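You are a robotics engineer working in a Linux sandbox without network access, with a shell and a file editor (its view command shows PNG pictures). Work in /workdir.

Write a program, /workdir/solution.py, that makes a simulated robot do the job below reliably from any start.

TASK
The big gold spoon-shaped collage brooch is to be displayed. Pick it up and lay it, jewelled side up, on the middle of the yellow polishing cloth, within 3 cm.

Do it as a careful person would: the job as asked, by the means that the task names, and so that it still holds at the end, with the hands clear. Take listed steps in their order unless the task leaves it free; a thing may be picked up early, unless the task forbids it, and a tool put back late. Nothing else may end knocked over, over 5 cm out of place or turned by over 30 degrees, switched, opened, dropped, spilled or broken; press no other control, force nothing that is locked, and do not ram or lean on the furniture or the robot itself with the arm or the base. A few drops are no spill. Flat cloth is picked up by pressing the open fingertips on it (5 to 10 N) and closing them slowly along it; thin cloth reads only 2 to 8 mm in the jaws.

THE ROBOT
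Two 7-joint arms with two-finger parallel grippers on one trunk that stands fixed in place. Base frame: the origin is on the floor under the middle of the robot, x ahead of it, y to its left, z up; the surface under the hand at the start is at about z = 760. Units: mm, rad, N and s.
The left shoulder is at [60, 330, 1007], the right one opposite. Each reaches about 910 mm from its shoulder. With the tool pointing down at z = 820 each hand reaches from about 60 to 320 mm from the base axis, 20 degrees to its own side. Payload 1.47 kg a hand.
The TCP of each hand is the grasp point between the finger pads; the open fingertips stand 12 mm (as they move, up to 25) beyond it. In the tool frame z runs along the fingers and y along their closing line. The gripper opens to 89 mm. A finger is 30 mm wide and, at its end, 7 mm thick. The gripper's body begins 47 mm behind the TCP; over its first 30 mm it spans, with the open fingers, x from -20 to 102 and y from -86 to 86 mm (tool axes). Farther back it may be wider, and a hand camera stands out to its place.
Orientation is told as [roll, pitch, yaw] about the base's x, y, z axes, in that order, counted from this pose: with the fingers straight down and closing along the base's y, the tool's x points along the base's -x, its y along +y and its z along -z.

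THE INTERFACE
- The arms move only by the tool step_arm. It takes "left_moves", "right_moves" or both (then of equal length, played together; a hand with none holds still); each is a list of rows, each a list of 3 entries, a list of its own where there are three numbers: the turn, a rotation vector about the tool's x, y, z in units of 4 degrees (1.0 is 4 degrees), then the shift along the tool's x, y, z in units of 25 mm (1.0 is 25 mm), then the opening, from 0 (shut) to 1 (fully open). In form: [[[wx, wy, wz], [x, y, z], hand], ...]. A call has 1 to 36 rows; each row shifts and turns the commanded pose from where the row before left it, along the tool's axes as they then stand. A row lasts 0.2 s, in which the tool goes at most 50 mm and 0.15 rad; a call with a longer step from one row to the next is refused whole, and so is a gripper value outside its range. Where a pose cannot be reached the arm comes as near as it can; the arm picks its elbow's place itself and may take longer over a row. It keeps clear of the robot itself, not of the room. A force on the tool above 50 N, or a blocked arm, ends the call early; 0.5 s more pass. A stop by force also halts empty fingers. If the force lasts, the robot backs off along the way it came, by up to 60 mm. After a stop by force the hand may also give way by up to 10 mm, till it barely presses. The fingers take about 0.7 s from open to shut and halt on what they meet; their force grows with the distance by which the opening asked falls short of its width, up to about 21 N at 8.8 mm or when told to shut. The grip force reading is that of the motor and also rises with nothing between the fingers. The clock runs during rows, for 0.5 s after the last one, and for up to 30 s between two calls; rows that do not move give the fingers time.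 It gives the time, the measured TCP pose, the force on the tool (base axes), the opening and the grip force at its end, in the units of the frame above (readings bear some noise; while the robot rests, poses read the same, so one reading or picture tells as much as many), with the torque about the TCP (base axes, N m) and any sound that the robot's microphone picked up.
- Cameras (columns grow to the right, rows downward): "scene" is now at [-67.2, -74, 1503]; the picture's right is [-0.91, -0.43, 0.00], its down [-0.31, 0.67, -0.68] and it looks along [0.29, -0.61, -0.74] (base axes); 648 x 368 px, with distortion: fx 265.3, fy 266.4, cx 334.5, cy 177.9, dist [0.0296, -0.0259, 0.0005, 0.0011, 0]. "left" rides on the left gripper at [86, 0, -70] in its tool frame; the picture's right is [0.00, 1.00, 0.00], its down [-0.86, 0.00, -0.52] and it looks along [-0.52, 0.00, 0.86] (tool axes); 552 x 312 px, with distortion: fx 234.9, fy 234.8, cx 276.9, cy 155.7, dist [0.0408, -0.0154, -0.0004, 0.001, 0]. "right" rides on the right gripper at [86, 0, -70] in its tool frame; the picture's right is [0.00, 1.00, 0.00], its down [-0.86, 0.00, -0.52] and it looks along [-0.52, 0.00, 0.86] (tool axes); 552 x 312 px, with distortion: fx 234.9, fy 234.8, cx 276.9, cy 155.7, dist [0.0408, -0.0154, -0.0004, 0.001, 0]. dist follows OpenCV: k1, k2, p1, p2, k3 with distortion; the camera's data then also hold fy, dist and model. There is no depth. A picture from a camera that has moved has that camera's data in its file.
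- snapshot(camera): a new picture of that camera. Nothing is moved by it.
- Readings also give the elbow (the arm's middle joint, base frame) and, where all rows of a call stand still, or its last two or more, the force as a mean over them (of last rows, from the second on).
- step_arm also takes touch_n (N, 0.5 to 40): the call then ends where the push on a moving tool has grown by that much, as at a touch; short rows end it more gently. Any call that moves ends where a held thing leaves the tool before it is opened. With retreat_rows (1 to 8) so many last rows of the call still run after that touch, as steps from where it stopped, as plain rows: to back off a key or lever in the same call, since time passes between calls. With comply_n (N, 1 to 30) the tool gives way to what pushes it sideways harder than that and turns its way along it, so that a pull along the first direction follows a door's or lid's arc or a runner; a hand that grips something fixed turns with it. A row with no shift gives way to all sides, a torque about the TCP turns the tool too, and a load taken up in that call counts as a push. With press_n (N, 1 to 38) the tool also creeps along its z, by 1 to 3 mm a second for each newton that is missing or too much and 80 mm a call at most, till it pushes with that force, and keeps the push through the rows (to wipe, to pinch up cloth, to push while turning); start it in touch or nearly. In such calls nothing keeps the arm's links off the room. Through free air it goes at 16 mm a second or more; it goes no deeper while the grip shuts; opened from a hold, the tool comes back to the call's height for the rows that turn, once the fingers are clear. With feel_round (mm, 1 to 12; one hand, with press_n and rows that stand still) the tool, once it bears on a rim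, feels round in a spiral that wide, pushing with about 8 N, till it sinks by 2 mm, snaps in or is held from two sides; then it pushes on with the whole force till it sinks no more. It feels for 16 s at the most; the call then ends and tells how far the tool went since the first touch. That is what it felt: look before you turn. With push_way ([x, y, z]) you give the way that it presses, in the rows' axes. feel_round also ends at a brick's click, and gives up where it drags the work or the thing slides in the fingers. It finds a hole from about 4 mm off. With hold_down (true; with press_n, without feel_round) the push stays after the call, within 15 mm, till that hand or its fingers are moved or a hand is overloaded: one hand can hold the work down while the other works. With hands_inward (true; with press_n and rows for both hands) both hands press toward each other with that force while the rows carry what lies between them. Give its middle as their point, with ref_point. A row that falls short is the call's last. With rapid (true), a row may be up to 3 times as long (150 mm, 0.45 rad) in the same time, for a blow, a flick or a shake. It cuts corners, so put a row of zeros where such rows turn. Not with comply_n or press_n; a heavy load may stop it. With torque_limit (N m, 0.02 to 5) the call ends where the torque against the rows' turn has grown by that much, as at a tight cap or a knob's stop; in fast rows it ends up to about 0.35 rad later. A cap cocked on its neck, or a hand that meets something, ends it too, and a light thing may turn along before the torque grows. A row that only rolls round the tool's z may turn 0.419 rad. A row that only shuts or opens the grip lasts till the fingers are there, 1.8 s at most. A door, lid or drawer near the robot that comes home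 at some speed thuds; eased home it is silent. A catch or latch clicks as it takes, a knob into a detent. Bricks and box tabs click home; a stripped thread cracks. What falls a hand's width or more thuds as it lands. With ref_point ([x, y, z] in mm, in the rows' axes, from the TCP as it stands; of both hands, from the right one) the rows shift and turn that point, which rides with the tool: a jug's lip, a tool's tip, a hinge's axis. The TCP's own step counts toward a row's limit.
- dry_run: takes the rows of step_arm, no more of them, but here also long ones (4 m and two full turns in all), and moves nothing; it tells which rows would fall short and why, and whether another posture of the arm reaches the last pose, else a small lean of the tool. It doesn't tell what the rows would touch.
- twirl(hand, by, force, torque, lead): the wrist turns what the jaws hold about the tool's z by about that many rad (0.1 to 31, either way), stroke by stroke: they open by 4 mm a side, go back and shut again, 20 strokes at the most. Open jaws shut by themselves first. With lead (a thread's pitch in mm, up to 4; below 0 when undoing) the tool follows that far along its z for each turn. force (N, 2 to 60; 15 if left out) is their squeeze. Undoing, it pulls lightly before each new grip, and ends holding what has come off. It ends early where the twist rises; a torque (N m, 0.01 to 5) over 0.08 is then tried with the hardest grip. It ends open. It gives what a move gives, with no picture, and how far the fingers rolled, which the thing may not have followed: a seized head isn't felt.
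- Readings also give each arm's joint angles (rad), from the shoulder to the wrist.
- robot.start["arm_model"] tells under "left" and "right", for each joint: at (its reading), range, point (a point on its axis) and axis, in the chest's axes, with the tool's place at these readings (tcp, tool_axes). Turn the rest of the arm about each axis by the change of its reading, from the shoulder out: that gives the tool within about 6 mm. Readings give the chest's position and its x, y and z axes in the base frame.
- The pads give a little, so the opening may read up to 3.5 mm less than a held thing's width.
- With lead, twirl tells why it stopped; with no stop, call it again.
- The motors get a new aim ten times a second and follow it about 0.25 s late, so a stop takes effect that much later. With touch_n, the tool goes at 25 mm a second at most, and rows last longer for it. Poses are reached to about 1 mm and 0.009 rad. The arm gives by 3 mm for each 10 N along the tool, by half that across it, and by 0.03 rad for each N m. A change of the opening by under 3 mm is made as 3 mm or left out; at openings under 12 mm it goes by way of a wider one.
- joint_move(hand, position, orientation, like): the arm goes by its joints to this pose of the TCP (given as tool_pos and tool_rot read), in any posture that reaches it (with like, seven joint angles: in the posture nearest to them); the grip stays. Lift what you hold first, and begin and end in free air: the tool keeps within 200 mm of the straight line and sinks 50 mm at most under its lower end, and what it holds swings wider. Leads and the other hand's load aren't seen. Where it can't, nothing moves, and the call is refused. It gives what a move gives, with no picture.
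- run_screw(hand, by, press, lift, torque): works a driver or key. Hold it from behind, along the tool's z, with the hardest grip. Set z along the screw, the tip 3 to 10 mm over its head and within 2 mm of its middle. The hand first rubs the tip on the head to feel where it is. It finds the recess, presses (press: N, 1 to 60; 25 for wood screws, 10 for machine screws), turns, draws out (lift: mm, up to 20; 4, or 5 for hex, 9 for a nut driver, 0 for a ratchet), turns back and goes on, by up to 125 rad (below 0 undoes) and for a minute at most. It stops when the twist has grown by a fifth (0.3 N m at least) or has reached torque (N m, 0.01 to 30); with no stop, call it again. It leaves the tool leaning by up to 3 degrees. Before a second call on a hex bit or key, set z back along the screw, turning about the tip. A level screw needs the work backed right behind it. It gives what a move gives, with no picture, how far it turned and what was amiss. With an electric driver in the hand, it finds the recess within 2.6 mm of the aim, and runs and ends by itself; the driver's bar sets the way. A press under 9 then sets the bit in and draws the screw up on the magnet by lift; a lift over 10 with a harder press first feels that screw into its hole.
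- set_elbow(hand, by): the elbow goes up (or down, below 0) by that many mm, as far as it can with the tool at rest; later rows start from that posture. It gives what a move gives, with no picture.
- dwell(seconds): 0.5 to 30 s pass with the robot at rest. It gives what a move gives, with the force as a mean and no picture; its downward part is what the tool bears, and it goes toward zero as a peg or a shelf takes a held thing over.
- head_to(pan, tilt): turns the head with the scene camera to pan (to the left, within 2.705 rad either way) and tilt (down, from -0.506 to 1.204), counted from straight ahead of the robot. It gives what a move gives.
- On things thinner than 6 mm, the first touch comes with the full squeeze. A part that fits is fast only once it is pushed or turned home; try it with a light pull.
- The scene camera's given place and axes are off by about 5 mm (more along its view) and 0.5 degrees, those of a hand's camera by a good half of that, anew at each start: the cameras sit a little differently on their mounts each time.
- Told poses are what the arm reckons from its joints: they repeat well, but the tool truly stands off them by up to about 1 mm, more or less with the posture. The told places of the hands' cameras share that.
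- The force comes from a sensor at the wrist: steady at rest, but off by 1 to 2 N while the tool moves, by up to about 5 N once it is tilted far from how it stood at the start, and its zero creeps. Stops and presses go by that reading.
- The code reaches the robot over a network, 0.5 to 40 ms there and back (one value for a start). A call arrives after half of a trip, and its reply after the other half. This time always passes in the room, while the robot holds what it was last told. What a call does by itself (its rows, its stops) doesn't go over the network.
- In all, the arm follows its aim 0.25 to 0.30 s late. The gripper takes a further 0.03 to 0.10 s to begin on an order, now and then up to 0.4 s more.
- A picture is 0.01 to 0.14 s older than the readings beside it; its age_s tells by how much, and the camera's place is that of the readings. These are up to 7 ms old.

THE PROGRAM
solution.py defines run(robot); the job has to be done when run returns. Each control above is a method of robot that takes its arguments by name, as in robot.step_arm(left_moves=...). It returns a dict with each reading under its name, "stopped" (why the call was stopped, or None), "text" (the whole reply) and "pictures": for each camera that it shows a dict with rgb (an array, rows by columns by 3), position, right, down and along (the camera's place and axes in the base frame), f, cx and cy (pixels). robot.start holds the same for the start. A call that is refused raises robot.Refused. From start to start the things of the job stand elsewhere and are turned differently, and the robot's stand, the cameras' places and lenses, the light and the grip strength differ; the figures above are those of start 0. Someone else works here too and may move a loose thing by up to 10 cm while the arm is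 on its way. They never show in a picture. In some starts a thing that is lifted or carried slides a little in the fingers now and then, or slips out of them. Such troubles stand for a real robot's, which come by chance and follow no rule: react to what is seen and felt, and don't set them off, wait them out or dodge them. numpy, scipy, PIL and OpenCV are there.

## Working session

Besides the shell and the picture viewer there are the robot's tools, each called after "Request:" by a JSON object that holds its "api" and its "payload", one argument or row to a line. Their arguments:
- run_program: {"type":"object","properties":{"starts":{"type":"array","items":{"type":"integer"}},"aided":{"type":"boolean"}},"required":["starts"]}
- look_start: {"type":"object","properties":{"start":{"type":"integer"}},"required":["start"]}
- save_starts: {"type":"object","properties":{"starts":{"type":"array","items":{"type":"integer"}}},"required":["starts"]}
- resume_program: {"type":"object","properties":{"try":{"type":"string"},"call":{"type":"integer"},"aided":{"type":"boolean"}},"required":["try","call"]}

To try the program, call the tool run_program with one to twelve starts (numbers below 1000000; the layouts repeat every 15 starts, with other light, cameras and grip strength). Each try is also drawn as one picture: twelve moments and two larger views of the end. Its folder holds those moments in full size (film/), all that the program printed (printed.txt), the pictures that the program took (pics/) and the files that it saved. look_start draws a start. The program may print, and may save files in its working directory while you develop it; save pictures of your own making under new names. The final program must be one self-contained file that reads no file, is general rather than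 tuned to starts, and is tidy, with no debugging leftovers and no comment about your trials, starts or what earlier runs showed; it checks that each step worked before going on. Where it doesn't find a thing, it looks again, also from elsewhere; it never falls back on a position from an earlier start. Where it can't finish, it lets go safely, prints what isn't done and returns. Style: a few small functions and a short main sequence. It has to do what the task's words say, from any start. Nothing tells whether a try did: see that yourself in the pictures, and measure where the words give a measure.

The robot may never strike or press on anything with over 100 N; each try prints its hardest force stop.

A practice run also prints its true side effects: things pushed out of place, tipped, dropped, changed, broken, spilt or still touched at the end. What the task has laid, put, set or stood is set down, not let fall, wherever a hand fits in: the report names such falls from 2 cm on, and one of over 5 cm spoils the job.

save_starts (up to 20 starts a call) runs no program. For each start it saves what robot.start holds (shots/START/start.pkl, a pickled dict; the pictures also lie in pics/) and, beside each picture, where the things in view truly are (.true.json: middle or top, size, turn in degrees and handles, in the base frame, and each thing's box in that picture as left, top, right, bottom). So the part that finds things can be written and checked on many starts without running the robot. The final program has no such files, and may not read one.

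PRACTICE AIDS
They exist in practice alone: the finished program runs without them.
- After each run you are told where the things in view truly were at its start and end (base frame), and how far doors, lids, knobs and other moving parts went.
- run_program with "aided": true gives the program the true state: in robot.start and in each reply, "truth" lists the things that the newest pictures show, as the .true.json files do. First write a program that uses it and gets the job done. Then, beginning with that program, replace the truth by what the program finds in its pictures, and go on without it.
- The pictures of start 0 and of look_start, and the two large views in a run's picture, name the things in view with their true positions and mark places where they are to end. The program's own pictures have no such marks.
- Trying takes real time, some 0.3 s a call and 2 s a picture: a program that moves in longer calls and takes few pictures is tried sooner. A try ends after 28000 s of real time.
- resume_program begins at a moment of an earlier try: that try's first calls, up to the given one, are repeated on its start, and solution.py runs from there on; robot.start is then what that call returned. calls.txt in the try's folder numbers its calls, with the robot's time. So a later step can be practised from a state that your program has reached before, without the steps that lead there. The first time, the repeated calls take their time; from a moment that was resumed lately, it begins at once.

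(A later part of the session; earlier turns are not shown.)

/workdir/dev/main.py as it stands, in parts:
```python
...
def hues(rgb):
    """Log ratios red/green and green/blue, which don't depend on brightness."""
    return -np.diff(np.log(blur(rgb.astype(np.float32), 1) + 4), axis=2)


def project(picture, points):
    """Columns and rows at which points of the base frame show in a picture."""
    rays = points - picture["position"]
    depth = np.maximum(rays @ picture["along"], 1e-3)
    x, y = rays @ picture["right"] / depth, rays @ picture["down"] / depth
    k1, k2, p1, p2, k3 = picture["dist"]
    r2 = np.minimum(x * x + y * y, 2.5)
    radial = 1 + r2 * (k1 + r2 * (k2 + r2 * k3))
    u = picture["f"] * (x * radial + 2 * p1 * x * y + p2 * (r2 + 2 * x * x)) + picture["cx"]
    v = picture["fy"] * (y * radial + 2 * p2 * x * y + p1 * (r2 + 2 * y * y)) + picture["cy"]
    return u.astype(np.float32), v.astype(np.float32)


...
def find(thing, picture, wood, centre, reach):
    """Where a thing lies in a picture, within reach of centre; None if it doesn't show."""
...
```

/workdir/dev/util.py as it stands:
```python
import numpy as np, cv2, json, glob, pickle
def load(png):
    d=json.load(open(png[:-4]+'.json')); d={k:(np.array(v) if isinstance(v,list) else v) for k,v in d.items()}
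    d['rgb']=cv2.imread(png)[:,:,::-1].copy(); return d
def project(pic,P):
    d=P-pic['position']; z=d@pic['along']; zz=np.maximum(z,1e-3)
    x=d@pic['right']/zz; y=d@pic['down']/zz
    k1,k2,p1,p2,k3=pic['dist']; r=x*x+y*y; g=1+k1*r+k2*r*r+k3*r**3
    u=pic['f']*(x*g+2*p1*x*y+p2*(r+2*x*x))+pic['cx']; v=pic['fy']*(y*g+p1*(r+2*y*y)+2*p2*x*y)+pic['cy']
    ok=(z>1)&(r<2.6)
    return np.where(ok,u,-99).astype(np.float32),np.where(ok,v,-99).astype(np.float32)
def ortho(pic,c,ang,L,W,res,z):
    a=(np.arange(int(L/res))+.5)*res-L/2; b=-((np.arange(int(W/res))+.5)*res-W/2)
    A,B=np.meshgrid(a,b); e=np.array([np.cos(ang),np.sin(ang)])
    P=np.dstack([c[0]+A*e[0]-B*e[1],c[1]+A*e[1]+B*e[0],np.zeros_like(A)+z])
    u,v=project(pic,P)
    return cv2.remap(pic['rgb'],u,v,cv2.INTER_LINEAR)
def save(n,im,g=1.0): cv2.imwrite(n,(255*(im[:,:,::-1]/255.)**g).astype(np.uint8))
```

```bash
cd /workdir && for s in 2011 4008 7011 10014; do echo "== $s"; awk '{printf "%s:%s%s ", $1,$2,($4=="snapshot"?"S":"")}' runs/019_start$s/calls.txt; echo; ls runs/019_start$s/pics/*right.png | xargs -n1 basename | tr '\n' ' '; echo; done
cd dev; python3 - <<'EOF'
from util import *
import main as M
for s in (2011,4008,7011,10014):
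    fs=sorted(glob.glob(f'../runs/019_start{s}/pics/*right.png'))
    p0=load(fs[0]); h=M.hues(p0['rgb']); w=np.median(h[h[...,1]>0.3],axis=0)
    print('==',s)
    for f in fs[3:]:
        p=load(f); fit=M.find(M.BROOCH,p,w,p['position'][:2]+[80,30],260)
        print('  ',f[-13:-10],'cam',np.round(p['position']),fit and (round(fit.score,2),np.round(fit.xy).tolist(),round(float(fit.angle),2)))
EOF
```

```text
== 2011
1:2.2 2:3.8 3:3.8S 4:5.6 5:5.6S 6:7.1 7:7.1S 8:11.6 9:11.6S 10:14.1 11:15.1 12:20.4 13:20.4S 14:23.8 15:26.4 16:27.2 17:30.2 18:31.1 19:32.6 20:33.6 21:35.5 22:37.3 23:38.2 24:38.3S 25:40.5 26:41.4 27:46.6 28:46.6S 29:50.0 30:52.6 31:53.4 32:55.5 33:56.5 34:58.1 35:59.9 36:63.6 37:63.6S 38:68.3 39:70.6 40:73.0 41:74.4 42:75.3 43:75.3S 44:76.2 45:76.2S 
000_right.png 003_right.png 006_right.png 008_right.png 011_right.png 016_right.png 030_right.png 035_right.png 047_right.png 054_right.png 057_right.png 
== 4008
1:2.2 2:4.0 3:4.0S 4:5.7 5:5.7S 6:7.2 7:7.2S 8:11.0 9:11.1S 10:13.3 11:14.3 12:19.4 13:19.4S 14:22.8 15:25.5 16:26.3 17:29.2 18:30.2 19:31.7 20:32.7 21:34.6 22:36.2 23:37.3 24:37.3S 25:39.8 26:40.9 27:46.0 28:46.0S 29:49.4 30:52.1 31:52.9 32:55.2 33:56.2 34:57.7 35:59.5 36:62.3 37:62.3S 38:67.2 39:69.6 40:72.0 41:73.1 42:73.9 43:73.9S 44:74.8 45:74.8S 
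000_right.png 003_right.png 006_right.png 008_right.png 011_right.png 016_right.png 030_right.png 035_right.png 046_right.png 054_right.png 056_right.png 
== 7011
1:2.4 2:3.9 3:4.0S 4:5.6 5:5.6S 6:7.1 7:7.1S 8:11.0 9:11.0S 10:13.2 11:14.1 12:19.4 13:19.5S 14:22.8 15:25.3 16:26.1 17:28.3 18:29.3 19:30.8 20:32.5 21:33.4 22:35.3 23:36.9 24:37.6 25:37.6S 26:39.5 27:40.4 28:45.5 29:45.6S 30:49.1 31:51.8 32:52.7 33:55.3 34:56.2 35:57.7 36:59.0 37:60.8 38:60.8S 39:65.5 40:68.0 41:70.3 42:71.5 43:72.4 44:72.4S 45:73.4 46:73.4S 
000_right.png 003_right.png 006_right.png 008_right.png 011_right.png 016_right.png 031_right.png 036_right.png 047_right.png 055_right.png 057_right.png 
== 10014
1:2.4 2:3.9 3:3.9S 4:5.6 5:5.6S 6:7.1 7:7.2S 8:11.9 9:12.0S 10:15.2 11:16.1 12:21.5 13:21.5S 14:25.0 15:27.5 16:28.3 17:30.8 18:31.8 19:33.2 20:35.1 21:36.7 22:37.6 23:37.7S 24:40.2 25:40.9 26:46.1 27:46.1S 28:49.5 29:52.0 30:52.9 31:55.5 32:56.4 33:58.0 34:59.7 35:62.9 36:62.9S 37:67.7 38:70.0 39:72.4 40:73.5 41:74.3 42:74.3S 43:75.2 44:75.2S 
000_right.png 003_right.png 006_right.png 008_right.png 011_right.png 016_right.png 028_right.png 034_right.png 045_right.png 053_right.png 055_right.png 
== 2011
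   008 cam [ 314. -352. 1166.] (0.48, [612.0, -452.0], 0.45)
   011 cam [ 515. -506. 1020.] (0.74, [619.0, -456.0], 0.35)
   016 cam [ 558. -492.  905.] (0.73, [620.0, -454.0], 0.35)
   030 cam [ 519. -507. 1020.] (0.74, [619.0, -453.0], 0.35)
   035 cam [ 556. -490.  905.] (0.72, [618.0, -454.0], 0.35)
   047 cam [ 315. -364.  882.] (0.65, [351.0, -302.0], 0.82)
   054 cam [ 287. -396. 1020.] (0.82, [349.0, -304.0], 0.87)
   057 cam [ 301. -384. 1020.] (0.84, [349.0, -302.0], 0.87)
== 4008
   008 cam [ 311. -351. 1166.] (0.73, [513.0, -483.0], 0.35)
   011 cam [ 413. -531. 1020.] (0.75, [515.0, -485.0], 0.35)
   016 cam [ 453. -519.  905.] (0.64, [515.0, -483.0], 0.35)
   030 cam [ 415. -532. 1021.] (0.72, [517.0, -484.0], 0.27)
   035 cam [ 452. -514.  905.] (0.63, [516.0, -484.0], 0.27)
   046 cam [ 316. -415.  884.] (0.67, [350.0, -351.0], 0.87)
   054 cam [ 288. -444. 1020.] (0.81, [352.0, -356.0], 0.87)
   056 cam [ 302. -437. 1020.] (0.83, [352.0, -355.0], 0.87)
== 7011
   008 cam [ 313. -352. 1165.] (0.75, [467.0, -164.0], 0.4)
   011 cam [ 371. -216. 1020.] (0.83, [469.0, -160.0], 0.43)
   016 cam [ 409. -198.  905.] (0.76, [469.0, -160.0], 0.43)
   031 cam [ 296. -248. 1020.] (0.81, [412.0, -182.0], 0.35)
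   036 cam [ 350. -216.  904.] (0.8, [414.0, -180.0], 0.35)
   047 cam [ 364. -362.  883.] (0.66, [402.0, -298.0], 0.79)
   055 cam [ 340. -396. 1020.] (0.85, [398.0, -302.0], 0.87)
   057 cam [ 350. -383. 1020.] (0.86, [400.0, -301.0], 0.87)
== 10014
   008 cam [ 312. -351. 1165.] (0.6, [552.0, -125.0], 0.43)
   011 cam [ 457. -181. 1021.] (0.75, [557.0, -119.0], 0.43)
   016 cam [ 497. -157.  905.] (0.7, [559.0, -119.0], 0.4)
   028 cam [ 459. -172. 1020.] (0.81, [555.0, -118.0], 0.43)
   034 cam [ 498. -157.  904.] (0.73, [558.0, -117.0], 0.43)
   045 cam [ 312. -416.  883.] (0.68, [348.0, -354.0], 0.79)
   053 cam [ 288. -448. 1020.] (0.78, [346.0, -356.0], 0.87)
   055 cam [ 300. -435. 1020.] (0.78, [348.0, -355.0], 0.87)
```

```bash
cd /workdir && for s in 13002 14008; do echo "== $s"; awk '{printf "%s:%s%s ", $1,$2,($4=="snapshot"?"S":"")}' runs/020_start$s/calls.txt; echo; done
cd dev; python3 - <<'EOF'
from util import *
import main as M
for s in (13002,14008):
    fs=sorted(glob.glob(f'../runs/020_start{s}/pics/*right.png'))
    p0=load(fs[0]); h=M.hues(p0['rgb']); w=np.median(h[h[...,1]>0.3],axis=0)
    print('==',s)
    for f in fs[3:]:
        p=load(f); fit=M.find(M.BROOCH,p,w,p['position'][:2]+[80,30],260)
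        print('  ',f[-13:-10],'cam',np.round(p['position']),fit and (round(fit.score,2),np.round(fit.xy).tolist(),round(float(fit.angle),2)))
ims=[]
for d in sorted(glob.glob('../runs/019_*')+glob.glob('../runs/020_*'),key=lambda x:int(x.split('start')[-1])):
    im=load(sorted(glob.glob(d+'/pics/*right.png'))[-1])['rgb'][:230,160:390].copy()
    im=np.clip(im*(110/np.median(im)),0,255).astype(np.uint8)
    cv2.putText(im,d.split('start')[-1],(4,18),0,0.6,(255,255,255),2); ims.append(im)
save('ends.png',np.vstack([np.hstack(ims[i:i+5]) for i in (0,5,10)]))
EOF
cd ..; cmp solution.py runs/020_start15014/solution.py && echo same
```

```text
== 13002
1:2.6 2:3.9 3:3.9S 4:5.8 5:5.8S 6:7.5 7:7.5S 8:11.8 9:11.8S 10:14.2 11:15.2 12:20.6 13:20.6S 14:23.9 15:26.4 16:27.2 17:29.5 18:30.5 19:32.0 20:32.9 21:34.9 22:36.4 23:37.4 24:37.4S 25:39.6 26:40.6 27:46.0 28:46.0S 29:49.3 30:51.9 31:52.7 32:55.6 33:56.6 34:58.1 35:59.9 36:62.9 37:62.9S 38:67.5 39:69.7 40:72.0 41:73.2 42:74.0 43:74.0S 44:74.9 45:74.9S 
== 14008
1:3.0 2:4.7 3:4.7S 4:6.3 5:6.3S 6:7.8 7:7.8S 8:12.3 9:12.3S 10:16.2 11:16.2S 12:19.0 13:20.0 14:25.4 15:25.4S 16:28.6 17:31.3 18:32.0 19:39.5 20:40.4 21:42.0 22:42.9 23:44.8 24:46.7 25:47.6 26:47.7S 27:49.9 28:50.9 29:56.0 30:56.0S 31:59.3 32:61.9 33:62.6 34:70.1 35:71.0 36:72.6 37:74.3 38:78.4 39:78.4S 40:83.4 41:85.8 42:88.1 43:89.2 44:90.1 45:90.1S 46:90.9 47:91.0S 
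== 13002
   008 cam [ 310. -350. 1166.] (0.45, [580.0, -492.0], 0.4)
   011 cam [ 481. -545. 1018.] (0.75, [583.0, -495.0], 0.38)
   016 cam [ 521. -532.  905.] (0.77, [585.0, -492.0], 0.38)
   030 cam [ 482. -546. 1020.] (0.75, [582.0, -494.0], 0.35)
   035 cam [ 520. -530.  905.] (0.76, [584.0, -492.0], 0.38)
   046 cam [ 308. -463.  884.] (0.67, [340.0, -395.0], 0.87)
   054 cam [ 282. -495. 1019.] (0.87, [340.0, -403.0], 0.9)
   056 cam [ 294. -485. 1020.] (0.88, [340.0, -401.0], 0.9)
== 14008
   008 cam [ 313. -350. 1166.] None
   011 cam [ 552. -351. 1166.] (0.72, [702.0, -487.0], 0.35)
   013 cam [ 600. -535. 1019.] (0.74, [700.0, -487.0], 0.38)
   019 cam [ 640. -526.  905.] (0.72, [702.0, -486.0], 0.38)
   033 cam [ 601. -538. 1021.] (0.74, [701.0, -486.0], 0.35)
   039 cam [ 640. -521.  905.] (0.71, [702.0, -485.0], 0.35)
   051 cam [ 315. -416.  884.] (0.68, [345.0, -350.0], 0.87)
   059 cam [ 288. -446. 1020.] (0.85, [346.0, -354.0], 0.87)
   061 cam [ 302. -437. 1021.] (0.82, [346.0, -353.0], 0.9)
same
```

View /workdir/dev/ends.png

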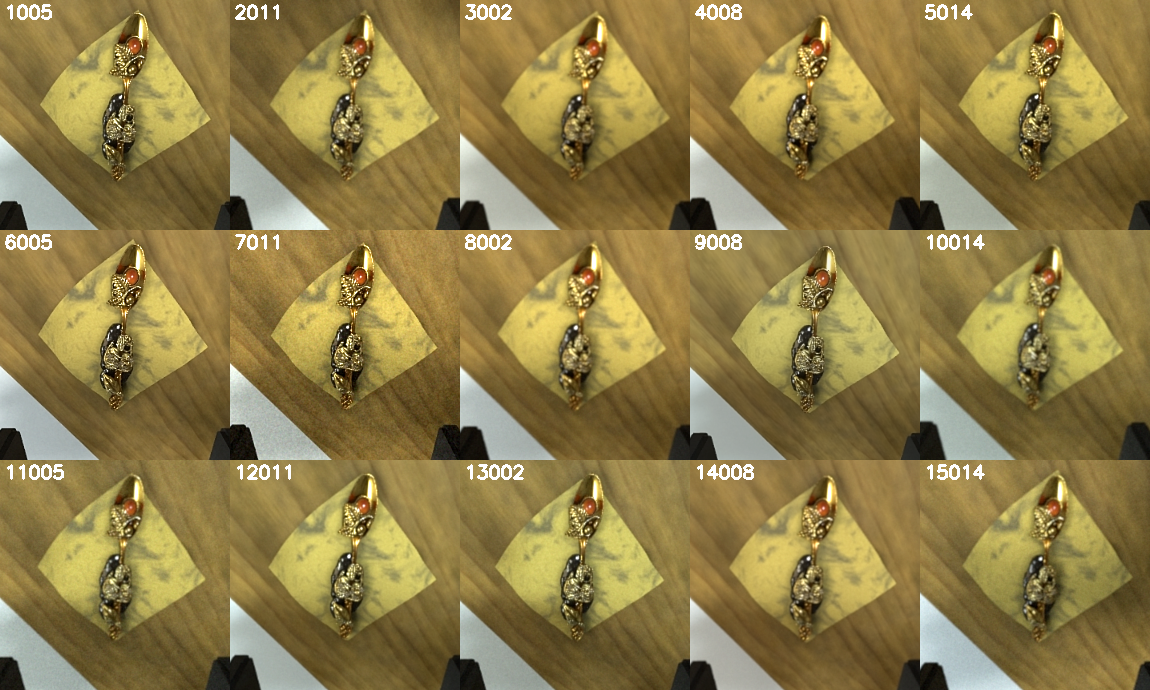

